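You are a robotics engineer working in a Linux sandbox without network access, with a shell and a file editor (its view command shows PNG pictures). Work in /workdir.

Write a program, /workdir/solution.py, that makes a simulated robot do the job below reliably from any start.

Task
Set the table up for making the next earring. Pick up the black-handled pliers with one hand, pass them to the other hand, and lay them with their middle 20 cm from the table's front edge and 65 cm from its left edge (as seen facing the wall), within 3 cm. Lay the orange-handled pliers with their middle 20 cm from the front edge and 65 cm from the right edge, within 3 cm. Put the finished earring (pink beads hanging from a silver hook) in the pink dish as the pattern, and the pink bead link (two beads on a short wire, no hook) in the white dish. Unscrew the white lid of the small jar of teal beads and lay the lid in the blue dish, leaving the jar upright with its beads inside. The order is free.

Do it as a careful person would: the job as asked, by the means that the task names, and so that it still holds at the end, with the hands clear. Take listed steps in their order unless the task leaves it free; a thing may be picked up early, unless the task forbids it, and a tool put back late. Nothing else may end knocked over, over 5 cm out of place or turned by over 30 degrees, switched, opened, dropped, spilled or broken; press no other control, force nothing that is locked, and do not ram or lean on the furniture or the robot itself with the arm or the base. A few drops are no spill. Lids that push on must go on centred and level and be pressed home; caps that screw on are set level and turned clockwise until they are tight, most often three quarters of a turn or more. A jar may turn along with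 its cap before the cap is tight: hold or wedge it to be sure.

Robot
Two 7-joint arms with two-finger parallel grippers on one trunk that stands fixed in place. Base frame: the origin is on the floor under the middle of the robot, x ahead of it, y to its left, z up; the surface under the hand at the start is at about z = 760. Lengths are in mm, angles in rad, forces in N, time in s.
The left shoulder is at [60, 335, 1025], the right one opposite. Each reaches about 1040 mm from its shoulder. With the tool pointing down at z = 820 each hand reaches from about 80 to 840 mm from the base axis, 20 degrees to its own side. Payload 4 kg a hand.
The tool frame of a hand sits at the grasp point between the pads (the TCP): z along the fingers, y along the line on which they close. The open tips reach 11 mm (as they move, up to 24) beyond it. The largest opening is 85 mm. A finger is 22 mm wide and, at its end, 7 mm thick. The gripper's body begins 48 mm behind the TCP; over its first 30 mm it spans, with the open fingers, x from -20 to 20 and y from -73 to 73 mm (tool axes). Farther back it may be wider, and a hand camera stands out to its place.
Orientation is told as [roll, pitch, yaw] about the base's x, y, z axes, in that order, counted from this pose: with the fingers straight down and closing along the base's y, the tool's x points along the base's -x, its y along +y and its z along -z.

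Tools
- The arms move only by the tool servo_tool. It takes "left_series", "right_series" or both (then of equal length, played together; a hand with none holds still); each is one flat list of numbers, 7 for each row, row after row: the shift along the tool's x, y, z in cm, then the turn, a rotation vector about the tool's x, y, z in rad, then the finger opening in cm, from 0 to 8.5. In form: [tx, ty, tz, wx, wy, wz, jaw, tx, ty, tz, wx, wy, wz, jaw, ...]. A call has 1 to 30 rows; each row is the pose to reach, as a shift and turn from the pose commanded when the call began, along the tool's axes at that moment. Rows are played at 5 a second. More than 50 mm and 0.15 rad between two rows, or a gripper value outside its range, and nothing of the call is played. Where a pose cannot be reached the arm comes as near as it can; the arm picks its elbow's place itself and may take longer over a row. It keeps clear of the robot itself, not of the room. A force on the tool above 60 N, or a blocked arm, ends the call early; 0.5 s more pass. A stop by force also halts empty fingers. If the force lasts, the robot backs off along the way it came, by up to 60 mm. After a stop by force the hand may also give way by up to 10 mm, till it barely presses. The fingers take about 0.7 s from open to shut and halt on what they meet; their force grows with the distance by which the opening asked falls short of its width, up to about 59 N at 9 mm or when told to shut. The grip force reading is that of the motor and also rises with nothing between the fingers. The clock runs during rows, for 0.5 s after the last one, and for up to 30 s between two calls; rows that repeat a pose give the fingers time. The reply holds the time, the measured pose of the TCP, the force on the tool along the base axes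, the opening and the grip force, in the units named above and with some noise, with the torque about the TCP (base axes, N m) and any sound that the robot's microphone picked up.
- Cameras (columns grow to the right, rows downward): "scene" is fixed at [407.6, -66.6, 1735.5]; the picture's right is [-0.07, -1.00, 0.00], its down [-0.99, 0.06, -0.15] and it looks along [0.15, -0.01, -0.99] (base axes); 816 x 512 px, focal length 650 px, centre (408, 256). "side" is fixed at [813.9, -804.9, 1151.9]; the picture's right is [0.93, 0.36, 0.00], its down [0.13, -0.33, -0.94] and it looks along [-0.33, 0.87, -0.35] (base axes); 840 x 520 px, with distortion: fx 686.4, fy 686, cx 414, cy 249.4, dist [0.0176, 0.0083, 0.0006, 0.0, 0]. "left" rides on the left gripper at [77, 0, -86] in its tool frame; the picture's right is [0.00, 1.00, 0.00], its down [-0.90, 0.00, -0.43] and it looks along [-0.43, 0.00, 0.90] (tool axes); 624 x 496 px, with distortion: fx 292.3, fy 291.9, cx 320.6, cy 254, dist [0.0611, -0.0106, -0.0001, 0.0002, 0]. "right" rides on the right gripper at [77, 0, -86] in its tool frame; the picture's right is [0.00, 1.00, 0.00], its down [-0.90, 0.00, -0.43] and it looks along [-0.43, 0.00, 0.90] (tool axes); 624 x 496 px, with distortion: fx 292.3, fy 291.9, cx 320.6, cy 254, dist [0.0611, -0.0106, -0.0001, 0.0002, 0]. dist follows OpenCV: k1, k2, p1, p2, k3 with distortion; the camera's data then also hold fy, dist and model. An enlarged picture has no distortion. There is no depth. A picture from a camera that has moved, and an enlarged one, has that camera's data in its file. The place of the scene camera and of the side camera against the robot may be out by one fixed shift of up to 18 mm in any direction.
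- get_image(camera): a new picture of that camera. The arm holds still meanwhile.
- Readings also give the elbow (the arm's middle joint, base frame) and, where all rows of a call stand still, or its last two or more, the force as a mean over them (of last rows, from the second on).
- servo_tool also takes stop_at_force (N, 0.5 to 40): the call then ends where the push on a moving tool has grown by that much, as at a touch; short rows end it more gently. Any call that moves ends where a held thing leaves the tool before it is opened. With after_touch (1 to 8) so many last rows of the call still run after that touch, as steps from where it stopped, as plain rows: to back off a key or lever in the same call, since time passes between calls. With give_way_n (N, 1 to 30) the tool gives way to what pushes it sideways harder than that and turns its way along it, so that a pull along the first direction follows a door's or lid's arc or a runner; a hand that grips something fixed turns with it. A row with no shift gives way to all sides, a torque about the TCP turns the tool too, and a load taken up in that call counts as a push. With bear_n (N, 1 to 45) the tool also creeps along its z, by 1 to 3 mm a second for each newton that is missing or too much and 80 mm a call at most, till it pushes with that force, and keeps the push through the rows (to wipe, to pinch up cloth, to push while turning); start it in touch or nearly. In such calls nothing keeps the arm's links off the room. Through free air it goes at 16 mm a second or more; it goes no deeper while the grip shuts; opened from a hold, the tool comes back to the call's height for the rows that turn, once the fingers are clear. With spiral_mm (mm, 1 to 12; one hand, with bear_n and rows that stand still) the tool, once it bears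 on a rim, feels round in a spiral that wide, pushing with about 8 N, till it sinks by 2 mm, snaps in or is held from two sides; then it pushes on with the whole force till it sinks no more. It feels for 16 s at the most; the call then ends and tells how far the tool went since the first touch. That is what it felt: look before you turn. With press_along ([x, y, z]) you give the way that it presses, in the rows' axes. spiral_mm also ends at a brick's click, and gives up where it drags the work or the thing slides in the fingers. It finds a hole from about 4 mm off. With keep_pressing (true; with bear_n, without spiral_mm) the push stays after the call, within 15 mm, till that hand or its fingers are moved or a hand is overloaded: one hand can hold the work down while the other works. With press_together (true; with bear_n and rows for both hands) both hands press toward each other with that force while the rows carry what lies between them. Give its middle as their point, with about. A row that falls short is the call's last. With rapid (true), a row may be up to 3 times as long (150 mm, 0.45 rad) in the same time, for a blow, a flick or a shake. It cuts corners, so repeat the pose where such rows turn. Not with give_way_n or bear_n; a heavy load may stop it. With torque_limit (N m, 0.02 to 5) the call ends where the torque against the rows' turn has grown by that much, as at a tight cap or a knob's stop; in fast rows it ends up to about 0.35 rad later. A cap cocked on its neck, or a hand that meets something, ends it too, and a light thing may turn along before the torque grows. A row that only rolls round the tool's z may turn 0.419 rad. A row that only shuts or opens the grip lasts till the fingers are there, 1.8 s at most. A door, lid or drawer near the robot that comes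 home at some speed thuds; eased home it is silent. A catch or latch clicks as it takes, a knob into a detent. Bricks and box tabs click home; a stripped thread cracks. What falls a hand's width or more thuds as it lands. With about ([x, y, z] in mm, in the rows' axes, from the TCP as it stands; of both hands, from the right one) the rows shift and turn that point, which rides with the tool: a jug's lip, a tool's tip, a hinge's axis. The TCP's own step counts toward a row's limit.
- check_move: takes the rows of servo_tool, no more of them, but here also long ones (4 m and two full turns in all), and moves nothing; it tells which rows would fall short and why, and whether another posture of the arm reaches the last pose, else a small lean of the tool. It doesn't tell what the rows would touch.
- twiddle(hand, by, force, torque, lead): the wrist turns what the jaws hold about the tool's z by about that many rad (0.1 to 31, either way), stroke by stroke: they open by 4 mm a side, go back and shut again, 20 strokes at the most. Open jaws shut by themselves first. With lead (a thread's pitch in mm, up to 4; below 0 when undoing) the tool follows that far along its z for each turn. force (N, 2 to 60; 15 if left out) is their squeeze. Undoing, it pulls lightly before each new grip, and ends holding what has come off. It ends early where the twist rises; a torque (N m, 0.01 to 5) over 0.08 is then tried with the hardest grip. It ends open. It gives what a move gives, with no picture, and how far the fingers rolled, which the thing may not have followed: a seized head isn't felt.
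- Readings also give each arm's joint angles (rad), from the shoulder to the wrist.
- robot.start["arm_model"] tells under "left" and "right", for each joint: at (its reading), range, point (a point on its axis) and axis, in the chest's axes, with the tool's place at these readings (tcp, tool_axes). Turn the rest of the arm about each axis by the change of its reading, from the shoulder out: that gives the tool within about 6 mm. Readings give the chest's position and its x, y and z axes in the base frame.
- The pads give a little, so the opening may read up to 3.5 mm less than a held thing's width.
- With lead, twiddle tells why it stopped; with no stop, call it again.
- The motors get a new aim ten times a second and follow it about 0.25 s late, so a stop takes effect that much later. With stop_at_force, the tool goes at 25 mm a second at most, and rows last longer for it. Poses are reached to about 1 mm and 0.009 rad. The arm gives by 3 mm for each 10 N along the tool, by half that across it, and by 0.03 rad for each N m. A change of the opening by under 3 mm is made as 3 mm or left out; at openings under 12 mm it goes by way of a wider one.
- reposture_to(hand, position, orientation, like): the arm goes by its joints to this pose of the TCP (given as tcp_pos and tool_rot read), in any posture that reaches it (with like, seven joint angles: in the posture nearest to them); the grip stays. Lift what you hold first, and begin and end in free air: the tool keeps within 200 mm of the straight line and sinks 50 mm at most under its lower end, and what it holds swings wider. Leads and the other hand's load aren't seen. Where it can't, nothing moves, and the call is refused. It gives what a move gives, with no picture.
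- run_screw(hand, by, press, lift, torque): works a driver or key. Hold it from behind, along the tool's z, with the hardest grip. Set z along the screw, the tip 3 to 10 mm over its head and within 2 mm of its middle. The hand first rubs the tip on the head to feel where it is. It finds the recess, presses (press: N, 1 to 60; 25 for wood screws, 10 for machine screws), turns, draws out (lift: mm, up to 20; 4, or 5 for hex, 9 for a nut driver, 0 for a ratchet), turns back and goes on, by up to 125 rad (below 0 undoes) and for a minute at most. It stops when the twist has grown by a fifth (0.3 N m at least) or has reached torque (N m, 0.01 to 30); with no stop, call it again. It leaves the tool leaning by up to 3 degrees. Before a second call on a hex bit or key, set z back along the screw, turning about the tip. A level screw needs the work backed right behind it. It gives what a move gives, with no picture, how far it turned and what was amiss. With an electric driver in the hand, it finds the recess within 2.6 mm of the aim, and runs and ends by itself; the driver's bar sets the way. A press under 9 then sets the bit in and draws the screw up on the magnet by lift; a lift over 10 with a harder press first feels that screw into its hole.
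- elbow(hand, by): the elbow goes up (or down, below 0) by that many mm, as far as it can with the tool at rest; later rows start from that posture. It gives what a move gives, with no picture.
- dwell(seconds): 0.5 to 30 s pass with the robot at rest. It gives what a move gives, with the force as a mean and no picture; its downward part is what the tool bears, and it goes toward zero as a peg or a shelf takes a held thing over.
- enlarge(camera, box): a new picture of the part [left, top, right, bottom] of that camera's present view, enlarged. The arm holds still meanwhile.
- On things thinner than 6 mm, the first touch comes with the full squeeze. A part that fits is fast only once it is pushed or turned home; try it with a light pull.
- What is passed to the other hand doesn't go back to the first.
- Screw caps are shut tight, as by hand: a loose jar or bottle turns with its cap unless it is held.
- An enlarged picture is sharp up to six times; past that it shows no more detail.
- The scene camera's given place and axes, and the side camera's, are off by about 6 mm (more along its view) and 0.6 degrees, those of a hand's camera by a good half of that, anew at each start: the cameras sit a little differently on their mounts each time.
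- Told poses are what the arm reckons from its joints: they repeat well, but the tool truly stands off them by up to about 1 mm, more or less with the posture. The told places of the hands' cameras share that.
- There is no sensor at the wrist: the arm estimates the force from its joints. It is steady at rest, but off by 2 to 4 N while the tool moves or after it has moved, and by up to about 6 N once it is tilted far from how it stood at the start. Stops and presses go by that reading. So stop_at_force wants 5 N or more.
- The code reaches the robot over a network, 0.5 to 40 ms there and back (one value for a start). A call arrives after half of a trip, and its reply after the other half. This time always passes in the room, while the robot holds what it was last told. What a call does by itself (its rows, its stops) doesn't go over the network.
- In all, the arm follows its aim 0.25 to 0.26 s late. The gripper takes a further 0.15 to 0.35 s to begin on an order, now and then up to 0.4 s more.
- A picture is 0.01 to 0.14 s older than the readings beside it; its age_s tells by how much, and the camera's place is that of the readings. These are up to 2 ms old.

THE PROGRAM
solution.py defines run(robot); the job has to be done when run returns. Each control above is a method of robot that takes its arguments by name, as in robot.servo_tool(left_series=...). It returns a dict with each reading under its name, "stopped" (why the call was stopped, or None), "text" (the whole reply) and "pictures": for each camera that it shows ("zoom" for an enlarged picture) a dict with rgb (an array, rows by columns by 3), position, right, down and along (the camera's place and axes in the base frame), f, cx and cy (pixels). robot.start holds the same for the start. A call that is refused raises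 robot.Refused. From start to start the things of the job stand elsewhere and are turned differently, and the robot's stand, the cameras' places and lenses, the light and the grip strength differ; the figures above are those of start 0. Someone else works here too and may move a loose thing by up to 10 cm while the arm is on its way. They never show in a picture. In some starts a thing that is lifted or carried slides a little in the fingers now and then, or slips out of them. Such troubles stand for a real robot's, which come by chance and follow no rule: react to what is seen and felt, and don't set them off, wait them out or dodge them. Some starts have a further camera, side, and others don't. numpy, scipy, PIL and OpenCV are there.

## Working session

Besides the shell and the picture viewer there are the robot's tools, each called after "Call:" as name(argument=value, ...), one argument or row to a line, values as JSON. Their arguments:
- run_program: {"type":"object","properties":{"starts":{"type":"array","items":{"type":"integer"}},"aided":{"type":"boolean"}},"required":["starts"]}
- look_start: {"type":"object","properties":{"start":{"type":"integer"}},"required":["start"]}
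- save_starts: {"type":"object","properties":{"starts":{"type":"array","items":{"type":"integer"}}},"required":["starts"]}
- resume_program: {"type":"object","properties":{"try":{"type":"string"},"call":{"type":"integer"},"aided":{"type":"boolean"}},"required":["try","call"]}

Start 0 reads:
clock: 0.0
left_tcp_pos: [527.6, 129.8, 1029.1]
left_tool_rot: [0.0, 0.0, -0.001]
left_ft_force: [0.0, 0.0, 0.0]
left_torque: [0.0, 0.0, 0.0]
left_opening: 85.2
left_grip_force: 0.1
left_joint angles: [0.002, 0.599, -0.745, 1.239, 0.396, 1.447, 2.438]
left_elbow: [294.0, 337.1, 1374.9]
right_tcp_pos: [459.8, -290.0, 1028.6]
right_tool_rot: [0.0, 0.0, 0.0]
right_ft_force: [0.0, 0.0, 0.0]
right_torque: [0.0, 0.0, 0.0]
right_opening: 85.2
right_grip_force: 0.1
right_joint angles: [-0.754, 0.674, -1.496, 1.606, 0.674, 1.496, 2.361]
right_elbow: [239.9, -514.8, 1357.0]
chest position: [0.1, -0.0, 1024.8]
chest axes: [[1.0, -0.0002, 0.0], [0.0002, 1.0, 0.0], [0.0, 0.0, 1.0]]
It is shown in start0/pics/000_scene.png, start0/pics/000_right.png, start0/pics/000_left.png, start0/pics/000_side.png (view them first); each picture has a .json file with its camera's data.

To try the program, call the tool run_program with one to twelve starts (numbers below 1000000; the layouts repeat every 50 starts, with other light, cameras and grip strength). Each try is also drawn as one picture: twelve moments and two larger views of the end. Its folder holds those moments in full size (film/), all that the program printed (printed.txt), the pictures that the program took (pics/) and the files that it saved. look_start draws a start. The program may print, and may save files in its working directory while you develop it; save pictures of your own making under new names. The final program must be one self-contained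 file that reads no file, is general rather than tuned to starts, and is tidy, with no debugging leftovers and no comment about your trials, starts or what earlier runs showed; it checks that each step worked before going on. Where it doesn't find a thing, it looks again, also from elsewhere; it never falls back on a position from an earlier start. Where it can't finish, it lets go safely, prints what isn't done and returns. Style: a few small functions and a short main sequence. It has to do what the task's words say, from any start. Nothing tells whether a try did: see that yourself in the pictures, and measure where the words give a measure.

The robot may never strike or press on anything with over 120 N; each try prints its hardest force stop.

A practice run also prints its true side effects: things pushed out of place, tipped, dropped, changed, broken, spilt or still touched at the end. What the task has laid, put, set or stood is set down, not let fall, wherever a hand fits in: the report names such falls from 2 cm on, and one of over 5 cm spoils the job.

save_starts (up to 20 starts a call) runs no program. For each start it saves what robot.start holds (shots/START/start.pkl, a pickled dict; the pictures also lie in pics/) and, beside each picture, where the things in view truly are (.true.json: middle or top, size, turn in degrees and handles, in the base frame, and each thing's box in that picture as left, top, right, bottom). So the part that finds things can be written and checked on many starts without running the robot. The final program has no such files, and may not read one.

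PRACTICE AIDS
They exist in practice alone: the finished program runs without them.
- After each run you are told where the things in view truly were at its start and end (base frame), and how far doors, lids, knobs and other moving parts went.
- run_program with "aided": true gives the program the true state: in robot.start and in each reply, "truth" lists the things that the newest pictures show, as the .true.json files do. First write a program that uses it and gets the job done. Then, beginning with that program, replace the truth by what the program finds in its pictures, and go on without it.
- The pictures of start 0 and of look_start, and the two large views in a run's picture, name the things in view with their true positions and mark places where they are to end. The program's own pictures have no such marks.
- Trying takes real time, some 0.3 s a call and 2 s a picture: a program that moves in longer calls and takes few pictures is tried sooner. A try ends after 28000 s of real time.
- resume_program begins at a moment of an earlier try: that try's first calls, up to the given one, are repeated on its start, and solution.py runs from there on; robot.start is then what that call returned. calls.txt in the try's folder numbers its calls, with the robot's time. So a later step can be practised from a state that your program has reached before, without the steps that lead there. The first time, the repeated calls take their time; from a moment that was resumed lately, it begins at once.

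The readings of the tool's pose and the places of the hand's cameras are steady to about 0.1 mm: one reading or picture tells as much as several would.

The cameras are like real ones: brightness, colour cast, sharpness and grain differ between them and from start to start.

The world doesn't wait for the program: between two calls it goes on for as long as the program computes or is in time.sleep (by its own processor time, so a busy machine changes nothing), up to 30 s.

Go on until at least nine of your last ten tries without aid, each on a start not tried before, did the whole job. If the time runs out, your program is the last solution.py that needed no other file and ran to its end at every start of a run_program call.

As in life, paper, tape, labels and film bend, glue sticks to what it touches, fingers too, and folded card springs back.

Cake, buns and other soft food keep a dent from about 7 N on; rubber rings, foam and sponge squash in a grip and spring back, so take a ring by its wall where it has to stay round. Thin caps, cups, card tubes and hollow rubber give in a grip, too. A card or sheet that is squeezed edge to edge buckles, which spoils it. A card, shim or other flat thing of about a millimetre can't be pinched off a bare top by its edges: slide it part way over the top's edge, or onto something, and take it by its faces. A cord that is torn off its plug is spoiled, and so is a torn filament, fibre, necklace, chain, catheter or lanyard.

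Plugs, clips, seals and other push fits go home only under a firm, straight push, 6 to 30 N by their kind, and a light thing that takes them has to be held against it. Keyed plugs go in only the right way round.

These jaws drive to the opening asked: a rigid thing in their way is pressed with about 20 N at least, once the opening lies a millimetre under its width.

```bash
cd /workdir; ls -laR . | head -50; cat start0/pics/*.json | head -100; nproc; free -g; python3 -c "import cv2, numpy, scipy; print(cv2.__version__, numpy.__version__, scipy.__version__)"; pip list 2>/dev/null
```

```text
.:
total 16
drwxr-xr-x  4 agent agent 4096 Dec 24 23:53 .
drwxr-xr-x 22 root  root  4096 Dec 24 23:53 ..
drwxr-xr-x  2 agent agent 4096 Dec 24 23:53 pics
drwxr-xr-x  3 agent agent 4096 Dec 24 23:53 start0

./pics:
total 8
drwxr-xr-x 2 agent agent 4096 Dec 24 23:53 .
drwxr-xr-x 4 agent agent 4096 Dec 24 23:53 ..

./start0:
total 12
drwxr-xr-x 3 agent agent 4096 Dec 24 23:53 .
drwxr-xr-x 4 agent agent 4096 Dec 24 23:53 ..
drwxr-xr-x 2 agent agent 4096 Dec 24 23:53 pics

./start0/pics:
total 1892
drwxr-xr-x 2 agent agent   4096 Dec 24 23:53 .
drwxr-xr-x 3 agent agent   4096 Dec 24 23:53 ..
-rw-r--r-- 1 agent agent    273 Jan  1  1970 000_left.json
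-rw-r--r-- 1 agent agent 333649 Jan  1  1970 000_left.png
-rw-r--r-- 1 agent agent    273 Jan  1  1970 000_right.json
-rw-r--r-- 1 agent agent 475840 Jan  1  1970 000_right.png
-rw-r--r-- 1 agent agent    196 Jan  1  1970 000_scene.json
-rw-r--r-- 1 agent agent 524512 Jan  1  1970 000_scene.png
-rw-r--r-- 1 agent agent    269 Jan  1  1970 000_side.json
-rw-r--r-- 1 agent agent 568689 Jan  1  1970 000_side.png
{"position": [449.9, 130.7, 1114.9], "right": [0.0027, 1.0, 0.0004], "down": [0.9026, -0.0025, 0.4304], "along": [0.4304, -0.0007, -0.9026], "f": 292.3, "cx": 320.6, "cy": 254.0, "fy": 291.9, "dist": [0.0611, -0.0106, -0.0001, 0.0002, 0], "model": "radial", "age_s": 0.038}{"position": [382.8, -290.6, 1114.9], "right": [0.0021, 1.0, 0.0001], "down": [0.9024, -0.0019, 0.4308], "along": [0.4308, -0.0008, -0.9024], "f": 292.3, "cx": 320.6, "cy": 254.0, "fy": 291.9, "dist": [0.0611, -0.0106, -0.0001, 0.0002, 0], "model": "radial", "age_s": 0.03}{"position": [407.6, -66.6, 1735.5], "right": [-0.0652, -0.9979, 0.0], "down": [-0.987, 0.0645, -0.1475], "along": [0.1472, -0.0096, -0.9891], "f": 650.3, "cx": 408.0, "cy": 256.0, "age_s": 0.101}{"position": [813.9, -804.9, 1151.9], "right": [0.9345, 0.356, 0.0], "down": [0.1258, -0.3303, -0.9355], "along": [-0.3331, 0.8742, -0.3534], "f": 686.4, "cx": 414.0, "cy": 249.4, "fy": 686.0, "dist": [0.0176, 0.0083, 0.0006, 0.0, 0], "model": "radial", "age_s": 0.128}2
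               total        used        free      shared  buff/cache   available
Mem:               3           0           3           0           0           3
Swap:              0           0           0
4.12.0 2.3.5 1.16.1
```

View /workdir/start0/pics/000_scene.png

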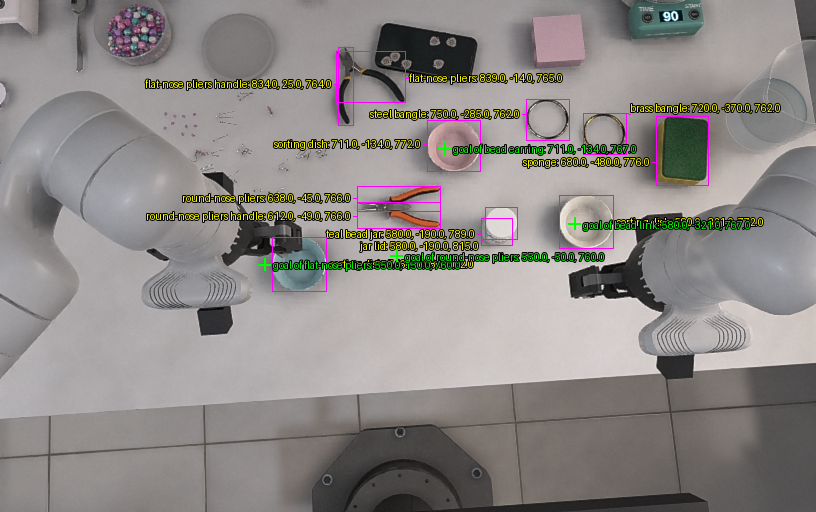

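View /workdir/start0/pics/000_right.png

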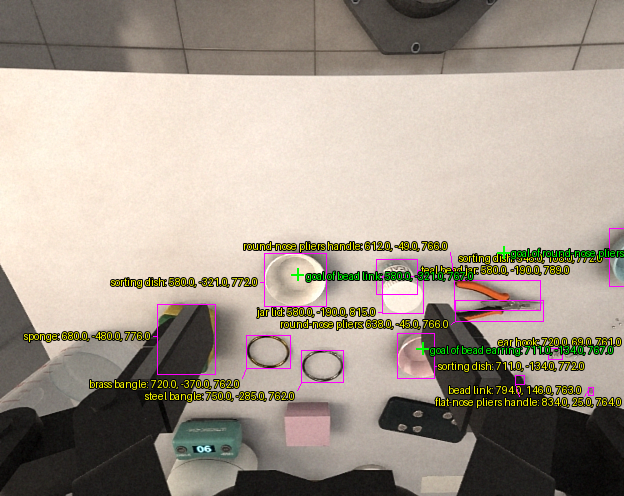

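View /workdir/start0/pics/000_left.png

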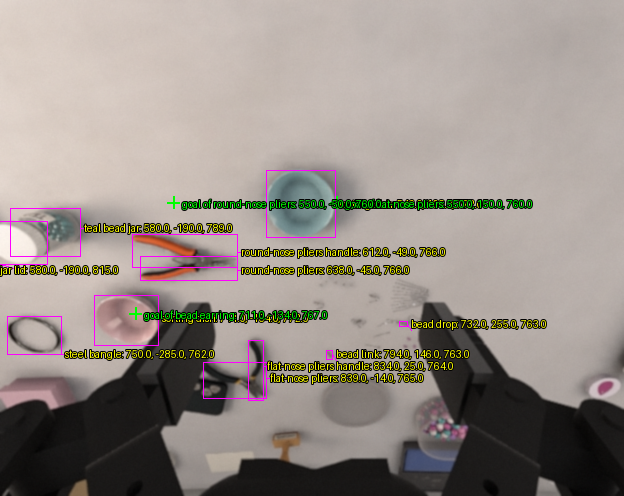

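View /workdir/start0/pics/000_side.png

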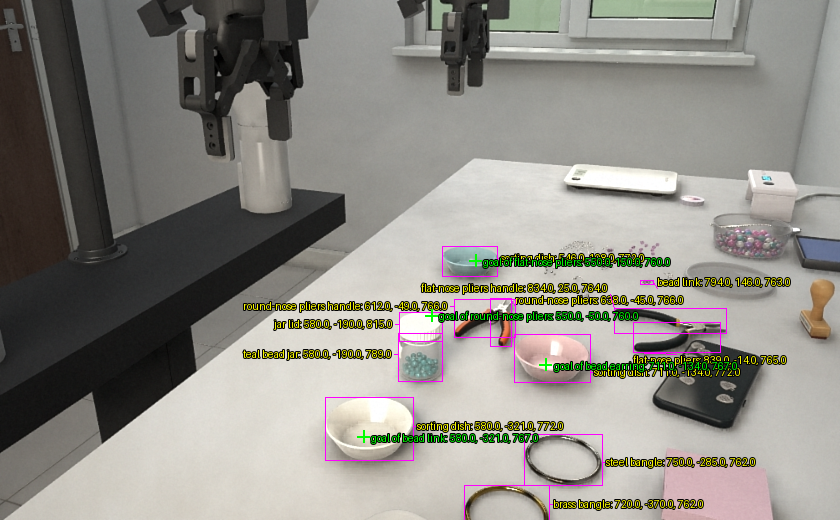

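Call:
save_starts(
  starts=[0,1,2,3,4,5,6,7,8,9,10,11,12,13,14,15,16,17,18,19],
)

```text
shots/0: start.pkl, pics/000_scene.true.json, pics/000_right.true.json, pics/000_left.true.json, pics/000_side.true.json
shots/1: start.pkl, pics/000_scene.true.json, pics/000_right.true.json, pics/000_left.true.json, pics/000_side.true.json
shots/2: start.pkl, pics/000_scene.true.json, pics/000_right.true.json, pics/000_left.true.json, pics/000_side.true.json
shots/3: start.pkl, pics/000_scene.true.json, pics/000_right.true.json, pics/000_left.true.json, pics/000_side.true.json
shots/4: start.pkl, pics/000_scene.true.json, pics/000_right.true.json, pics/000_left.true.json, pics/000_side.true.json
shots/5: start.pkl, pics/000_scene.true.json, pics/000_right.true.json, pics/000_left.true.json, pics/000_side.true.json
shots/6: start.pkl, pics/000_scene.true.json, pics/000_right.true.json, pics/000_left.true.json, pics/000_side.true.json
shots/7: start.pkl, pics/000_scene.true.json, pics/000_right.true.json, pics/000_left.true.json, pics/000_side.true.json
shots/8: start.pkl, pics/000_scene.true.json, pics/000_right.true.json, pics/000_left.true.json, pics/000_side.true.json
shots/9: start.pkl, pics/000_scene.true.json, pics/000_right.true.json, pics/000_left.true.json, pics/000_side.true.json
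shots/10: start.pkl, pics/000_scene.true.json, pics/000_right.true.json, pics/000_left.true.json, pics/000_side.true.json
shots/11: start.pkl, pics/000_scene.true.json, pics/000_right.true.json, pics/000_left.true.json, pics/000_side.true.json
shots/12: start.pkl, pics/000_scene.true.json, pics/000_right.true.json, pics/000_left.true.json, pics/000_side.true.json
shots/13: start.pkl, pics/000_scene.true.json, pics/000_right.true.json, pics/000_left.true.json, pics/000_side.true.json
shots/14: start.pkl, pics/000_scene.true.json, pics/000_right.true.json, pics/000_left.true.json, pics/000_side.true.json
shots/15: start.pkl, pics/000_scene.true.json, pics/000_right.true.json, pics/000_left.true.json, pics/000_side.true.json
shots/16: start.pkl, pics/000_scene.true.json, pics/000_right.true.json, pics/000_left.true.json, pics/000_side.true.json
shots/17: start.pkl, pics/000_scene.true.json, pics/000_right.true.json, pics/000_left.true.json, pics/000_side.true.json
shots/18: start.pkl, pics/000_scene.true.json, pics/000_right.true.json, pics/000_left.true.json, pics/000_side.true.json
shots/19: start.pkl, pics/000_scene.true.json, pics/000_right.true.json, pics/000_left.true.json, pics/000_side.true.json
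```

```bash
cd /workdir; ls -R shots/0; python3 -c "
import pickle, json
s=pickle.load(open('shots/0/start.pkl','rb'))
def show(d,ind=0):
    for k,v in d.items():
        if isinstance(v,dict):
            print(' '*ind+str(k)+':'); show(v,ind+2)
        elif hasattr(v,'shape'):
            print(' '*ind+str(k), v.shape, v.dtype)
        else: print(' '*ind+str(k), repr(v)[:1500])
show(s)
"; for c in scene left right side; do echo $c; cat shots/0/pics/000_$c.true.json; echo; done
```

```text
shots/0:
pics
start.pkl

shots/0/pics:
000_left.json
000_left.png
000_left.true.json
000_right.json
000_right.png
000_right.true.json
000_scene.json
000_scene.png
000_scene.true.json
000_side.json
000_side.png
000_side.true.json
stopped None
text 'clock: 0.0\nleft_tcp_pos: [527.6, 129.8, 1029.1]\nleft_tool_rot: [0.0, 0.0, -0.001]\nleft_ft_force: [0.0, 0.0, 0.0]\nleft_torque: [0.0, 0.0, 0.0]\nleft_opening: 85.2\nleft_grip_force: 0.1\nleft_joint angles: [0.002, 0.599, -0.745, 1.239, 0.396, 1.447, 2.438]\nleft_elbow: [294.0, 337.1, 1374.9]\nright_tcp_pos: [459.8, -290.0, 1028.6]\nright_tool_rot: [0.0, 0.0, 0.0]\nright_ft_force: [0.0, 0.0, 0.0]\nright_torque: [0.0, 0.0, 0.0]\nright_opening: 85.2\nright_grip_force: 0.1\nright_joint angles: [-0.754, 0.674, -1.496, 1.606, 0.674, 1.496, 2.361]\nright_elbow: [239.9, -514.8, 1357.0]\nchest position: [0.1, -0.0, 1024.8]\nchest axes: [[1.0, -0.0002, 0.0], [0.0002, 1.0, 0.0], [0.0, 0.0, 1.0]]'
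clock 0.0
left_tcp_pos [527.6, 129.8, 1029.1]
left_tool_rot [0.0, 0.0, -0.001]
left_ft_force [0.0, 0.0, 0.0]
left_torque [0.0, 0.0, 0.0]
left_opening 85.2
left_grip_force 0.1
left_joint angles [0.002, 0.599, -0.745, 1.239, 0.396, 1.447, 2.438]
left_elbow [294.0, 337.1, 1374.9]
right_tcp_pos [459.8, -290.0, 1028.6]
right_tool_rot [0.0, 0.0, 0.0]
right_ft_force [0.0, 0.0, 0.0]
right_torque [0.0, 0.0, 0.0]
right_opening 85.2
right_grip_force 0.1
right_joint angles [-0.754, 0.674, -1.496, 1.606, 0.674, 1.496, 2.361]
right_elbow [239.9, -514.8, 1357.0]
chest position [0.1, -0.0, 1024.8]
chest axes [[1.0, -0.0002, 0.0], [0.0002, 1.0, 0.0], [0.0, 0.0, 1.0]]
pictures:
  scene:
    position (3,) float64
    right (3,) float64
    down (3,) float64
    along (3,) float64
    f 650.3
    cx 408.0
    cy 256.0
    age_s 0.101
    rgb (512, 816, 3) uint8
  right:
    position (3,) float64
    right (3,) float64
    down (3,) float64
    along (3,) float64
    f 292.3
    cx 320.6
    cy 254.0
    fy 291.9
    dist (5,) float64
    model 'radial'
    age_s 0.03
    rgb (496, 624, 3) uint8
  left:
    position (3,) float64
    right (3,) float64
    down (3,) float64
    along (3,) float64
    f 292.3
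    cx 320.6
    cy 254.0
    fy 291.9
    dist (5,) float64
    model 'radial'
    age_s 0.038
    rgb (496, 624, 3) uint8
  side:
    position (3,) float64
    right (3,) float64
    down (3,) float64
    along (3,) float64
    f 686.4
    cx 414.0
    cy 249.4
    fy 686.0
    dist (5,) float64
    model 'radial'
    age_s 0.128
    rgb (520, 840, 3) uint8
arm_model:
  left:
    at [0.00192, 0.59882, -0.7456, 1.23988, 0.39636, 1.4474, 2.43805]
    range [[-3.05433, 3.05433], [-2.19911, 2.19911], [-3.05433, 3.05433], [0.03491, 2.53073], [-3.05433, 3.05433], [-2.04204, 2.04204], [-3.05433, 3.05433]]
    point [[60.0, 330.0, -128.4], [60.0, 335.4, 0.0], [178.6, 341.5, 173.8], [293.6, 336.6, 350.0], [447.6, 197.9, 326.8], [527.5, 129.7, 313.7], [527.5, 129.7, 146.2]]
    axis [[0.0, 0.0, -1.0], [0.0018, 1.0, 0.0], [0.5636, -0.001, 0.826], [0.5618, 0.7336, -0.3824], [0.7559, -0.643, -0.1232], [0.648, 0.7616, 0.0008], [0.0004, 0.0007, -1.0]]
    slides [False, False, False, False, False, False, False]
    tcp [527.5, 129.8, 4.2]
    tool_axes [[-1.0, 0.0014, -0.0004], [0.0014, 1.0, 0.0007], [0.0004, 0.0007, -1.0]]
  right:
    at [-0.75346, 0.67422, -1.49522, 1.60588, 0.67457, 1.49557, 2.36073]
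    range [[-3.05433, 3.05433], [-2.19911, 2.19911], [-3.05433, 3.05433], [0.03491, 2.53073], [-3.05433, 3.05433], [-2.04204, 2.04204], [-3.05433, 3.05433]]
    point [[60.0, -330.0, -128.4], [56.3, -333.9, 0.0], [147.8, -428.4, 164.4], [240.2, -514.5, 332.7], [384.7, -364.6, 321.1], [459.7, -290.1, 313.2], [459.7, -290.0, 145.8]]
    axis [[0.0, 0.0, 1.0], [0.6841, 0.7293, 0.0], [-0.4553, 0.4271, -0.7812], [-0.5165, 0.588, 0.6225], [-0.7088, -0.7015, 0.0744], [-0.7034, 0.7108, -0.0004], [-0.0008, -0.0003, 1.0]]
    slides [False, False, False, False, False, False, False]
    tcp [459.8, -289.9, 3.7]
    tool_axes [[-1.0, 0.0007, -0.0008], [0.0007, 1.0, 0.0003], [0.0008, 0.0003, -1.0]]
scene
{"time_s": 0.0, "things": [{"name": "flat-nose pliers", "centre": [839.0, -14.0, 765.0], "size": [103.0, 94.0, 10.0], "yaw": -90.0, "tilt": 1, "foot_top_z": [759.0, 771.0], "box": [336, 51, 405, 102]}, {"name": "work table", "top": [750.0, 50.0, 760.0], "size": [1440.0, 740.0], "yaw": -90.0}, {"name": "round-nose pliers", "centre": [638.0, -45.0, 766.0], "size": [129.0, 33.0, 12.0], "yaw": -90.0, "tilt": 0, "foot_top_z": [760.0, 772.0], "box": [357, 186, 440, 211]}, {"name": "sorting dish", "centre": [711.0, -134.0, 772.0], "size": [80.0, 78.0, 23.0], "yaw": -82.0, "tilt": 0, "foot_top_z": [760.0, 783.0], "box": [427, 120, 480, 171]}, {"name": "bead link", "centre": [794.0, 146.0, 763.0], "size": [6.0, 18.0, 6.0], "yaw": 114.0, "tilt": 5, "foot_top_z": [760.0, 766.0]}, {"name": "sorting dish", "centre": [580.0, -321.0, 772.0], "size": [80.0, 78.0, 23.0], "yaw": 155.0, "tilt": 0, "foot_top_z": [760.0, 783.0], "box": [559, 195, 613, 248]}, {"name": "teal bead jar", "centre": [580.0, -190.0, 789.0], "size": [46.0, 46.0, 58.0], "yaw": -90.0, "tilt": 0, "foot_top_z": [760.0, 818.0], "box":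 [481, 218, 512, 245]}, {"name": "sorting dish", "centre": [546.0, 108.0, 772.0], "size": [80.0, 78.0, 23.0], "yaw": -179.0, "tilt": 0, "foot_top_z": [760.0, 783.0], "box": [272, 237, 326, 291]}, {"name": "jar lid", "centre": [580.0, -190.0, 815.0], "size": [45.0, 45.0, 12.0], "yaw": -90.0, "tilt": 0, "foot_top_z": [809.0, 821.0], "box": [485, 207, 517, 239]}, {"name": "round-nose pliers handle", "centre": [612.0, -49.0, 766.0], "moves": "turns", "axis": [0.0, 0.0, 1.0], "pivot": [628.0, -19.0, 766.0], "now": -0.0, "shut_open": [0.0, 15.0], "box": [357, 202, 440, 228]}, {"name": "ear hook", "centre": [720.0, 69.0, 761.0], "size": [20.0, 18.0, 4.0], "yaw": -166.0, "tilt": 6, "foot_top_z": [758.0, 764.0]}, {"name": "bead drop", "centre": [732.0, 255.0, 763.0], "moves": "turns", "axis": [-0.08, 0.03, 1.0], "pivot": [737.0, 262.0, 762.0], "now": -101.7, "shut_open": [-125.0, 125.0]}, {"name": "brass bangle", "centre": [720.0, -370.0, 762.0], "size": [68.0, 68.0, 6.0], "yaw": -90.0, "tilt": 0, "foot_top_z": [759.0, 765.0], "box": [583, 113, 626, 154]}, {"name": "sponge", "centre": [680.0, -480.0, 776.0], "corners": [[729.0, -458.0, 763.0], [641.0, -443.0, 763.0], [631.0, -502.0, 777.0], [719.0, -517.0, 789.0]], "top_z": 792.0, "box": [656, 116, 708, 185]}, {"name": "steel bangle", "centre": [750.0, -285.0, 762.0], "size": [68.0, 68.0, 6.0], "yaw": -90.0, "tilt": 0, "foot_top_z": [759.0, 765.0], "box": [526, 99, 569, 140]}, {"name": "flat-nose pliers handle", "centre": [834.0, 25.0, 764.0], "moves": "turns", "axis": [0.02, 0.01, 1.0], "pivot": [861.0, 18.0, 764.0], "now": -0.0, "shut_open": [0.0, 24.0], "box": [338, 47, 353, 125]}]}
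left
{"time_s": 0.0, "things": [{"name": "flat-nose pliers", "centre": [839.0, -14.0, 765.0], "size": [103.0, 94.0, 10.0], "yaw": -90.0, "tilt": 1, "foot_top_z": [759.0, 771.0], "box": [203, 362, 266, 398]}, {"name": "work table", "top": [750.0, 50.0, 760.0], "size": [1440.0, 740.0], "yaw": -90.0}, {"name": "round-nose pliers", "centre": [638.0, -45.0, 766.0], "size": [129.0, 33.0, 12.0], "yaw": -90.0, "tilt": 0, "foot_top_z": [760.0, 772.0], "box": [140, 256, 237, 280]}, {"name": "sorting dish", "centre": [711.0, -134.0, 772.0], "size": [80.0, 78.0, 23.0], "yaw": -82.0, "tilt": 0, "foot_top_z": [760.0, 783.0], "box": [94, 295, 158, 345]}, {"name": "bead link", "centre": [794.0, 146.0, 763.0], "size": [6.0, 18.0, 6.0], "yaw": 114.0, "tilt": 5, "foot_top_z": [760.0, 766.0], "box": [326, 350, 332, 359]}, {"name": "sorting dish", "centre": [580.0, -321.0, 772.0], "size": [80.0, 78.0, 23.0], "yaw": 155.0, "tilt": 0, "foot_top_z": [760.0, 783.0]}, {"name": "teal bead jar", "centre": [580.0, -190.0, 789.0], "size": [46.0, 46.0, 58.0], "yaw": -90.0, "tilt": 0, "foot_top_z": [760.0, 818.0], "box": [10, 208, 80, 256]}, {"name": "sorting dish", "centre": [546.0, 108.0, 772.0], "size": [80.0, 78.0, 23.0], "yaw": -179.0, "tilt": 0, "foot_top_z": [760.0, 783.0], "box": [266, 170, 335, 237]}, {"name": "jar lid", "centre": [580.0, -190.0, 815.0], "size": [45.0, 45.0, 12.0], "yaw": -90.0, "tilt": 0, "foot_top_z": [809.0, 821.0], "box": [-6, 221, 47, 264]}, {"name": "round-nose pliers handle", "centre": [612.0, -49.0, 766.0], "moves": "turns", "axis": [0.0, 0.0, 1.0], "pivot": [628.0, -19.0, 766.0], "now": -0.0, "shut_open": [0.0, 15.0], "box": [132, 234, 237, 267]}, {"name": "ear hook", "centre": [720.0, 69.0, 761.0], "size": [20.0, 18.0, 4.0], "yaw": -166.0, "tilt": 6, "foot_top_z": [758.0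, 764.0]}, {"name": "bead drop", "centre": [732.0, 255.0, 763.0], "moves": "turns", "axis": [-0.08, 0.03, 1.0], "pivot": [737.0, 262.0, 762.0], "now": -101.7, "shut_open": [-125.0, 125.0], "box": [399, 321, 407, 326]}, {"name": "brass bangle", "centre": [720.0, -370.0, 762.0], "size": [68.0, 68.0, 6.0], "yaw": -90.0, "tilt": 0, "foot_top_z": [759.0, 765.0]}, {"name": "sponge", "centre": [680.0, -480.0, 776.0], "corners": [[729.0, -458.0, 763.0], [641.0, -443.0, 763.0], [631.0, -502.0, 777.0], [719.0, -517.0, 789.0]], "top_z": 792.0}, {"name": "steel bangle", "centre": [750.0, -285.0, 762.0], "size": [68.0, 68.0, 6.0], "yaw": -90.0, "tilt": 0, "foot_top_z": [759.0, 765.0], "box": [7, 316, 61, 354]}, {"name": "flat-nose pliers handle", "centre": [834.0, 25.0, 764.0], "moves": "turns", "axis": [0.02, 0.01, 1.0], "pivot": [861.0, 18.0, 764.0], "now": -0.0, "shut_open": [0.0, 24.0], "box": [248, 340, 263, 400]}]}
right
{"time_s": 0.0, "things": [{"name": "flat-nose pliers", "centre": [839.0, -14.0, 765.0], "size": [103.0, 94.0, 10.0], "yaw": -90.0, "tilt": 1, "foot_top_z": [759.0, 771.0]}, {"name": "work table", "top": [750.0, 50.0, 760.0], "size": [1440.0, 740.0], "yaw": -90.0}, {"name": "round-nose pliers", "centre": [638.0, -45.0, 766.0], "size": [129.0, 33.0, 12.0], "yaw": -90.0, "tilt": 0, "foot_top_z": [760.0, 772.0], "box": [455, 300, 543, 321]}, {"name": "sorting dish", "centre": [711.0, -134.0, 772.0], "size": [80.0, 78.0, 23.0], "yaw": -82.0, "tilt": 0, "foot_top_z": [760.0, 783.0], "box": [397, 333, 434, 378]}, {"name": "bead link", "centre": [794.0, 146.0, 763.0], "size": [6.0, 18.0, 6.0], "yaw": 114.0, "tilt": 5, "foot_top_z": [760.0, 766.0], "box": [588, 387, 593, 395]}, {"name": "sorting dish", "centre": [580.0, -321.0, 772.0], "size": [80.0, 78.0, 23.0], "yaw":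 155.0, "tilt": 0, "foot_top_z": [760.0, 783.0], "box": [264, 253, 326, 306]}, {"name": "teal bead jar", "centre": [580.0, -190.0, 789.0], "size": [46.0, 46.0, 58.0], "yaw": -90.0, "tilt": 0, "foot_top_z": [760.0, 818.0], "box": [376, 259, 417, 294]}, {"name": "sorting dish", "centre": [546.0, 108.0, 772.0], "size": [80.0, 78.0, 23.0], "yaw": -179.0, "tilt": 0, "foot_top_z": [760.0, 783.0], "box": [609, 228, 647, 286]}, {"name": "jar lid", "centre": [580.0, -190.0, 815.0], "size": [45.0, 45.0, 12.0], "yaw": -90.0, "tilt": 0, "foot_top_z": [809.0, 821.0], "box": [382, 276, 423, 313]}, {"name": "round-nose pliers handle", "centre": [612.0, -49.0, 766.0], "moves": "turns", "axis": [0.0, 0.0, 1.0], "pivot": [628.0, -19.0, 766.0], "now": -0.0, "shut_open": [0.0, 15.0], "box": [454, 280, 540, 310]}, {"name": "ear hook", "centre": [720.0, 69.0, 761.0], "size": [20.0, 18.0, 4.0], "yaw": -166.0, "tilt": 6, "foot_top_z": [758.0, 764.0], "box": [548, 348, 562, 359]}, {"name": "bead drop", "centre": [732.0, 255.0, 763.0], "moves": "turns", "axis": [-0.08, 0.03, 1.0], "pivot": [737.0, 262.0, 762.0], "now": -101.7, "shut_open": [-125.0, 125.0]}, {"name": "brass bangle", "centre": [720.0, -370.0, 762.0], "size": [68.0, 68.0, 6.0], "yaw": -90.0, "tilt": 0, "foot_top_z": [759.0, 765.0], "box": [246, 335, 290, 368]}, {"name": "sponge", "centre": [680.0, -480.0, 776.0], "corners": [[729.0, -458.0, 763.0], [641.0, -443.0, 763.0], [631.0, -502.0, 777.0], [719.0, -517.0, 789.0]], "top_z": 792.0, "box": [157, 304, 215, 374]}, {"name": "steel bangle", "centre": [750.0, -285.0, 762.0], "size": [68.0, 68.0, 6.0], "yaw": -90.0, "tilt": 0, "foot_top_z": [759.0, 765.0], "box": [301, 350, 343, 382]}, {"name": "flat-nose pliers handle", "centre": [834.0, 25.0, 764.0], "moves": "turns", "axis": [0.02,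 0.01, 1.0], "pivot": [861.0, 18.0, 764.0], "now": -0.0, "shut_open": [0.0, 24.0], "box": [515, 375, 524, 384]}]}
side
{"time_s": 0.0, "things": [{"name": "flat-nose pliers", "centre": [839.0, -14.0, 765.0], "size": [103.0, 94.0, 10.0], "yaw": -90.0, "tilt": 1, "foot_top_z": [759.0, 771.0], "box": [633, 322, 720, 352]}, {"name": "work table", "top": [750.0, 50.0, 760.0], "size": [1440.0, 740.0], "yaw": -90.0}, {"name": "round-nose pliers", "centre": [638.0, -45.0, 766.0], "size": [129.0, 33.0, 12.0], "yaw": -90.0, "tilt": 0, "foot_top_z": [760.0, 772.0], "box": [490, 298, 511, 346]}, {"name": "sorting dish", "centre": [711.0, -134.0, 772.0], "size": [80.0, 78.0, 23.0], "yaw": -82.0, "tilt": 0, "foot_top_z": [760.0, 783.0], "box": [514, 334, 590, 382]}, {"name": "bead link", "centre": [794.0, 146.0, 763.0], "size": [6.0, 18.0, 6.0], "yaw": 114.0, "tilt": 5, "foot_top_z": [760.0, 766.0], "box": [640, 280, 653, 284]}, {"name": "sorting dish", "centre": [580.0, -321.0, 772.0], "size": [80.0, 78.0, 23.0], "yaw": 155.0, "tilt": 0, "foot_top_z": [760.0, 783.0], "box": [325, 397, 413, 460]}, {"name": "teal bead jar", "centre": [580.0, -190.0, 789.0], "size": [46.0, 46.0, 58.0], "yaw": -90.0, "tilt": 0, "foot_top_z": [760.0, 818.0], "box": [398, 333, 442, 381]}, {"name": "sorting dish", "centre": [546.0, 108.0, 772.0], "size": [80.0, 78.0, 23.0], "yaw": -179.0, "tilt": 0, "foot_top_z": [760.0, 783.0], "box": [442, 246, 497, 276]}, {"name": "jar lid", "centre": [580.0, -190.0, 815.0], "size": [45.0, 45.0, 12.0], "yaw": -90.0, "tilt": 0, "foot_top_z": [809.0, 821.0], "box": [399, 312, 442, 341]}, {"name": "round-nose pliers handle", "centre": [612.0, -49.0, 766.0], "moves": "turns", "axis": [0.0, 0.0, 1.0], "pivot": [628.0, -19.0, 766.0], "now": -0.0, "shut_open": [0.0, 15.0], "box":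 [454, 299, 515, 337]}, {"name": "ear hook", "centre": [720.0, 69.0, 761.0], "size": [20.0, 18.0, 4.0], "yaw": -166.0, "tilt": 6, "foot_top_z": [758.0, 764.0]}, {"name": "bead drop", "centre": [732.0, 255.0, 763.0], "moves": "turns", "axis": [-0.08, 0.03, 1.0], "pivot": [737.0, 262.0, 762.0], "now": -101.7, "shut_open": [-125.0, 125.0]}, {"name": "brass bangle", "centre": [720.0, -370.0, 762.0], "size": [68.0, 68.0, 6.0], "yaw": -90.0, "tilt": 0, "foot_top_z": [759.0, 765.0], "box": [464, 485, 549, 521]}, {"name": "sponge", "centre": [680.0, -480.0, 776.0], "corners": [[729.0, -458.0, 763.0], [641.0, -443.0, 763.0], [631.0, -502.0, 777.0], [719.0, -517.0, 789.0]], "top_z": 792.0}, {"name": "steel bangle", "centre": [750.0, -285.0, 762.0], "size": [68.0, 68.0, 6.0], "yaw": -90.0, "tilt": 0, "foot_top_z": [759.0, 765.0], "box": [524, 434, 602, 485]}, {"name": "flat-nose pliers handle", "centre": [834.0, 25.0, 764.0], "moves": "turns", "axis": [0.02, 0.01, 1.0], "pivot": [861.0, 18.0, 764.0], "now": -0.0, "shut_open": [0.0, 24.0], "box": [614, 308, 726, 333]}]}
```

Call:
save_starts(
  starts=[20,21,22,23,24,25,26,27,28,29,30,31,32,33,34,35,36,37,38,39],
)

```text
shots/20: start.pkl, pics/000_scene.true.json, pics/000_right.true.json, pics/000_left.true.json, pics/000_side.true.json
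shots/21: start.pkl, pics/000_scene.true.json, pics/000_right.true.json, pics/000_left.true.json, pics/000_side.true.json
shots/22: start.pkl, pics/000_scene.true.json, pics/000_right.true.json, pics/000_left.true.json, pics/000_side.true.json
shots/23: start.pkl, pics/000_scene.true.json, pics/000_right.true.json, pics/000_left.true.json, pics/000_side.true.json
shots/24: start.pkl, pics/000_scene.true.json, pics/000_right.true.json, pics/000_left.true.json, pics/000_side.true.json
shots/25: start.pkl, pics/000_scene.true.json, pics/000_right.true.json, pics/000_left.true.json, pics/000_side.true.json
shots/26: start.pkl, pics/000_scene.true.json, pics/000_right.true.json, pics/000_left.true.json, pics/000_side.true.json
shots/27: start.pkl, pics/000_scene.true.json, pics/000_right.true.json, pics/000_left.true.json, pics/000_side.true.json
shots/28: start.pkl, pics/000_scene.true.json, pics/000_right.true.json, pics/000_left.true.json, pics/000_side.true.json
shots/29: start.pkl, pics/000_scene.true.json, pics/000_right.true.json, pics/000_left.true.json, pics/000_side.true.json
shots/30: start.pkl, pics/000_scene.true.json, pics/000_right.true.json, pics/000_left.true.json, pics/000_side.true.json
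shots/31: start.pkl, pics/000_scene.true.json, pics/000_right.true.json, pics/000_left.true.json, pics/000_side.true.json
shots/32: start.pkl, pics/000_scene.true.json, pics/000_right.true.json, pics/000_left.true.json, pics/000_side.true.json
shots/33: start.pkl, pics/000_scene.true.json, pics/000_right.true.json, pics/000_left.true.json, pics/000_side.true.json
shots/34: start.pkl, pics/000_scene.true.json, pics/000_right.true.json, pics/000_left.true.json, pics/000_side.true.json
shots/35: start.pkl, pics/000_scene.true.json, pics/000_right.true.json, pics/000_left.true.json, pics/000_side.true.json
shots/36: start.pkl, pics/000_scene.true.json, pics/000_right.true.json, pics/000_left.true.json, pics/000_side.true.json
shots/37: start.pkl, pics/000_scene.true.json, pics/000_right.true.json, pics/000_left.true.json, pics/000_side.true.json
shots/38: start.pkl, pics/000_scene.true.json, pics/000_right.true.json, pics/000_left.true.json, pics/000_side.true.json
shots/39: start.pkl, pics/000_scene.true.json, pics/000_right.true.json, pics/000_left.true.json, pics/000_side.true.json
```

```bash
cd /workdir; mkdir -p dev view; cat > dev/util.py <<'E'
import pickle, json, numpy as np, cv2
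def load(n):
    s=pickle.load(open(f'/workdir/shots/{n}/start.pkl','rb'))
    return s
def truth(n,cam='scene'):
    return json.load(open(f'/workdir/shots/{n}/pics/000_{cam}.true.json'))['things']
def save(name,rgb):
    cv2.imwrite(f'/workdir/view/{name}.png',cv2.cvtColor(np.ascontiguousarray(rgb),cv2.COLOR_RGB2BGR))
def montage(ims,cols):
    h=max(i.shape[0] for i in ims); w=max(i.shape[1] for i in ims)
    rows=(len(ims)+cols-1)//cols
    out=np.zeros((rows*h,cols*w,3),np.uint8)
    for k,i in enumerate(ims):
        out[(k//cols)*h:(k//cols)*h+i.shape[0],(k%cols)*w:(k%cols)*w+i.shape[1]]=i
    return out
E
cd dev; python3 -c "
from util import *
for n in range(40):
    s=load(n); t=truth(n)
    print(n, list(s['pictures']), s['left_tcp_pos'], s['right_tcp_pos'], np.round(s['pictures']['scene']['position']), s['pictures']['scene']['f'], s['pictures']['scene']['rgb'].shape,s['pictures']['left']['rgb'].shape, s['pictures']['left']['f'])
    print('    ',[ (x['top'],x['size'],x['yaw']) for x in t if x['name']=='work table'])
for k in range(0,40,4):
    save(f'm{k}',montage([load(n)['pictures']['scene']['rgb'] for n in range(k,k+4)],2))
"
```

```text
0 ['scene', 'right', 'left', 'side'] [527.6, 129.8, 1029.1] [459.8, -290.0, 1028.6] [ 408.  -67. 1736.] 650.3 (512, 816, 3) (496, 624, 3) 292.3
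     [([750.0, 50.0, 760.0], [1440.0, 740.0], -90.0)]
1 ['scene', 'right', 'left', 'side'] [507.4, 194.6, 1039.0] [421.0, -184.3, 1085.2] [ 7.780e+02 -1.000e+00  1.703e+03] 525.7 (512, 816, 3) (496, 624, 3) 292.3
     [([650.0, 150.0, 760.0], [1440.0, 740.0], -90.0)]
2 ['scene', 'right', 'left', 'side'] [509.3, 189.2, 1039.7] [404.7, -217.4, 1099.3] [ 479.   78. 1786.] 552.2 (512, 816, 3) (496, 624, 3) 292.3
     [([650.0, 50.0, 760.0], [1440.0, 740.0], -90.0)]
3 ['scene', 'right', 'left', 'side'] [531.0, 115.5, 1012.5] [483.4, -248.8, 1071.0] [ 546.  130. 1758.] 600.2 (512, 816, 3) (496, 624, 3) 292.3
     [([700.0, 50.0, 760.0], [1440.0, 740.0], -90.0)]
4 ['scene', 'right', 'left', 'side'] [501.4, 210.1, 1033.4] [512.7, -283.1, 997.6] [ 561.   18. 1738.] 572.2 (512, 816, 3) (496, 624, 3) 292.3
     [([650.0, 100.0, 760.0], [1440.0, 740.0], -90.0)]
5 ['scene', 'right', 'left', 'side'] [485.3, 244.7, 1074.8] [489.9, -235.3, 1035.1] [ 259.  -32. 1721.] 497.0 (512, 816, 3) (496, 624, 3) 292.3
     [([650.0, 100.0, 760.0], [1440.0, 740.0], -90.0)]
6 ['scene', 'right', 'left', 'side'] [479.8, 255.8, 1042.6] [446.6, -109.2, 1058.0] [ 487.   86. 1729.] 515.5 (512, 816, 3) (496, 624, 3) 292.3
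     [([700.0, 150.0, 760.0], [1440.0, 740.0], -90.0)]
7 ['scene', 'right', 'left', 'side'] [426.7, 171.3, 1085.4] [511.9, -183.3, 1036.6] [ 587.  -47. 1826.] 562.3 (512, 816, 3) (496, 624, 3) 292.3
     [([650.0, 150.0, 760.0], [1440.0, 740.0], -90.0)]
8 ['scene', 'right', 'left', 'side'] [464.5, 282.0, 1057.1] [524.5, -141.1, 1015.8] [ 596.  273. 1732.] 479.4 (512, 816, 3) (496, 624, 3) 292.3
     [([650.0, 150.0, 760.0], [1440.0, 740.0], -90.0)]
9 ['scene', 'right', 'left', 'side'] [449.1, 98.9, 1096.9] [495.2, -224.0, 1019.9] [ 563. -224. 1746.] 669.4 (512, 816, 3) (496, 624, 3) 292.3
     [([750.0, 50.0, 760.0], [1440.0, 740.0], -90.0)]
10 ['scene', 'right', 'left', 'side'] [466.6, 278.3, 1088.9] [438.9, -138.3, 1098.6] [ 630.  232. 1723.] 581.5 (512, 816, 3) (496, 624, 3) 292.3
     [([700.0, 150.0, 760.0], [1440.0, 740.0], -90.0)]
11 ['scene', 'right', 'left', 'side'] [476.7, 260.9, 1008.7] [522.6, -147.7, 1018.3] [ 822.   42. 1718.] 554.6 (512, 816, 3) (496, 624, 3) 292.3
     [([750.0, 150.0, 760.0], [1440.0, 740.0], -90.0)]
12 ['scene', 'right', 'left', 'side'] [506.5, 196.8, 1001.0] [447.3, -308.8, 1046.1] [ 692. -133. 1728.] 537.2 (512, 816, 3) (496, 624, 3) 292.3
     [([700.0, 50.0, 760.0], [1440.0, 740.0], -90.0)]
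13 ['scene', 'right', 'left', 'side'] [517.9, 163.7, 1017.2] [431.7, -157.1, 1086.8] [ 665. -148. 1780.] 569.8 (512, 816, 3) (496, 624, 3) 292.3
     [([700.0, 100.0, 760.0], [1440.0, 740.0], -90.0)]
14 ['scene', 'right', 'left', 'side'] [416.6, 193.8, 1078.1] [423.8, -180.0, 1091.2] [ 645.  -39. 1750.] 583.2 (512, 816, 3) (496, 624, 3) 292.3
     [([650.0, 100.0, 760.0], [1440.0, 740.0], -90.0)]
15 ['scene', 'right', 'left', 'side'] [427.1, 171.6, 1103.3] [510.2, -187.1, 1028.1] [ 574.  252. 1704.] 578.5 (512, 816, 3) (496, 624, 3) 292.3
     [([700.0, 100.0, 760.0], [1440.0, 740.0], -90.0)]
16 ['scene', 'right', 'left', 'side'] [472.5, 268.3, 1013.1] [428.5, -167.0, 1068.3] [ 582. -106. 1776.] 703.4 (512, 816, 3) (496, 624, 3) 292.3
     [([750.0, 150.0, 760.0], [1440.0, 740.0], -90.0)]
17 ['scene', 'right', 'left', 'side'] [444.3, 116.7, 1078.5] [505.2, -199.9, 1031.4] [ 817.   41. 1690.] 553.2 (512, 816, 3) (496, 624, 3) 292.3
     [([650.0, 100.0, 760.0], [1440.0, 740.0], -90.0)]
18 ['scene', 'right', 'left', 'side'] [440.5, 132.0, 1086.1] [491.6, -231.1, 1037.1] [ 533.    4. 1753.] 635.2 (512, 816, 3) (496, 624, 3) 292.3
     [([750.0, 100.0, 760.0], [1440.0, 740.0], -90.0)]
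19 ['scene', 'right', 'left', 'side'] [433.2, 155.6, 1056.1] [510.6, -185.8, 1028.4] [ 581.  248. 1802.] 670.3 (512, 816, 3) (496, 624, 3) 292.3
     [([650.0, 100.0, 760.0], [1440.0, 740.0], -90.0)]
20 ['scene', 'right', 'left', 'side'] [438.4, 138.0, 1100.1] [510.5, -185.9, 1034.8] [ 527.   68. 2085.] 698.1 (512, 816, 3) (496, 624, 3) 292.3
     [([650.0, 100.0, 760.0], [1440.0, 740.0], -90.0)]
21 ['scene', 'right', 'left', 'side'] [436.7, 143.9, 1064.7] [458.0, -292.0, 1036.5] [ 764.  192. 1670.] 560.2 (512, 816, 3) (496, 624, 3) 292.3
     [([700.0, 50.0, 760.0], [1440.0, 740.0], -90.0)]
22 ['scene', 'right', 'left', 'side'] [513.5, 177.1, 1015.1] [496.9, -220.7, 1012.2] [ 304.  -32. 1693.] 581.3 (512, 816, 3) (496, 624, 3) 292.3
     [([700.0, 100.0, 760.0], [1440.0, 740.0], -90.0)]
23 ['scene', 'right', 'left', 'side'] [427.8, 168.8, 1080.1] [476.9, -260.4, 1035.8] [ 481.  295. 1715.] 620.0 (512, 816, 3) (496, 624, 3) 292.3
     [([700.0, 100.0, 760.0], [1440.0, 740.0], -90.0)]
24 ['scene', 'right', 'left', 'side'] [452.0, 87.0, 1101.4] [458.7, -291.5, 1071.5] [ 504.   95. 1739.] 548.6 (512, 816, 3) (496, 624, 3) 292.3
     [([750.0, 50.0, 760.0], [1440.0, 740.0], -90.0)]
25 ['scene', 'right', 'left', 'side'] [515.9, 171.0, 1030.1] [508.9, -365.9, 1030.8] [ 300. -171. 1726.] 703.4 (512, 816, 3) (496, 624, 3) 292.3
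     [([700.0, 50.0, 760.0], [1440.0, 740.0], -90.0)]
26 ['scene', 'right', 'left', 'side'] [523.4, 147.4, 994.2] [422.7, -181.6, 1073.5] [ 549.  -60. 1725.] 703.4 (512, 816, 3) (496, 624, 3) 292.3
     [([750.0, 100.0, 760.0], [1440.0, 740.0], -90.0)]
27 ['scene', 'right', 'left', 'side'] [434.9, 151.3, 1073.5] [497.5, -218.6, 1012.5] [ 759. -129. 1717.] 642.1 (512, 816, 3) (496, 624, 3) 292.3
     [([650.0, 150.0, 760.0], [1440.0, 740.0], -90.0)]
28 ['scene', 'right', 'left', 'side'] [430.3, 163.6, 1097.8] [508.3, -191.4, 995.7] [6.640e+02 1.000e+00 1.808e+03] 580.1 (512, 816, 3) (496, 624, 3) 292.3
     [([650.0, 100.0, 760.0], [1440.0, 740.0], -90.0)]
29 ['scene', 'right', 'left', 'side'] [519.1, 160.7, 999.7] [456.9, -294.9, 1022.2] [ 272. -169. 1722.] 625.6 (512, 816, 3) (496, 624, 3) 292.3
     [([650.0, 50.0, 760.0], [1440.0, 740.0], -90.0)]
30 ['scene', 'right', 'left', 'side'] [507.6, 193.1, 994.7] [431.9, -158.1, 1100.9] [ 762. -361. 2028.] 703.4 (512, 816, 3) (496, 624, 3) 292.3
     [([650.0, 100.0, 760.0], [1440.0, 740.0], -90.0)]
31 ['scene', 'right', 'left', 'side'] [447.3, 106.2, 1035.6] [465.4, -281.0, 1072.1] [ 810.  -46. 1753.] 563.4 (512, 816, 3) (496, 624, 3) 292.3
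     [([750.0, 50.0, 760.0], [1440.0, 740.0], -90.0)]
32 ['scene', 'right', 'left', 'side'] [447.5, 103.6, 1055.2] [487.7, -240.0, 1012.7] [ 691.  242. 1804.] 561.9 (512, 816, 3) (496, 624, 3) 292.3
     [([700.0, 50.0, 760.0], [1440.0, 740.0], -90.0)]
33 ['scene', 'right', 'left', 'side'] [495.1, 223.9, 1063.0] [527.3, -129.0, 1009.9] [ 540. -101. 1714.] 703.4 (512, 816, 3) (496, 624, 3) 292.3
     [([750.0, 150.0, 760.0], [1440.0, 740.0], -90.0)]
34 ['scene', 'right', 'left', 'side'] [447.2, 106.2, 1083.9] [443.5, -313.8, 1039.8] [ 357. -142. 1750.] 618.1 (512, 816, 3) (496, 624, 3) 292.3
     [([650.0, 50.0, 760.0], [1440.0, 740.0], -90.0)]
35 ['scene', 'right', 'left', 'side'] [490.7, 233.0, 999.0] [504.2, -203.3, 1042.9] [ 720.   -8. 1721.] 549.1 (512, 816, 3) (496, 624, 3) 292.3
     [([750.0, 100.0, 760.0], [1440.0, 740.0], -90.0)]
36 ['scene', 'right', 'left', 'side'] [437.9, 139.5, 1043.9] [477.4, -260.6, 1005.9] [ 206.  -40. 1704.] 651.9 (512, 816, 3) (496, 624, 3) 292.3
     [([650.0, 100.0, 760.0], [1440.0, 740.0], -90.0)]
37 ['scene', 'right', 'left', 'side'] [498.3, 217.4, 1060.4] [418.6, -190.2, 1079.8] [ 825.  223. 1679.] 486.6 (512, 816, 3) (496, 624, 3) 292.3
     [([750.0, 150.0, 760.0], [1440.0, 740.0], -90.0)]
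38 ['scene', 'right', 'left', 'side'] [490.1, 233.4, 1071.0] [424.5, -176.7, 1098.3] [ 517.  100. 1750.] 509.6 (512, 816, 3) (496, 624, 3) 292.3
     [([650.0, 100.0, 760.0], [1440.0, 740.0], -90.0)]
39 ['scene', 'right', 'left', 'side'] [485.0, 245.0, 1021.3] [428.0, -166.8, 1076.2] [ 588.  192. 2077.] 703.4 (512, 816, 3) (496, 624, 3) 292.3
     [([700.0, 100.0, 760.0], [1440.0, 740.0], -90.0)]
```

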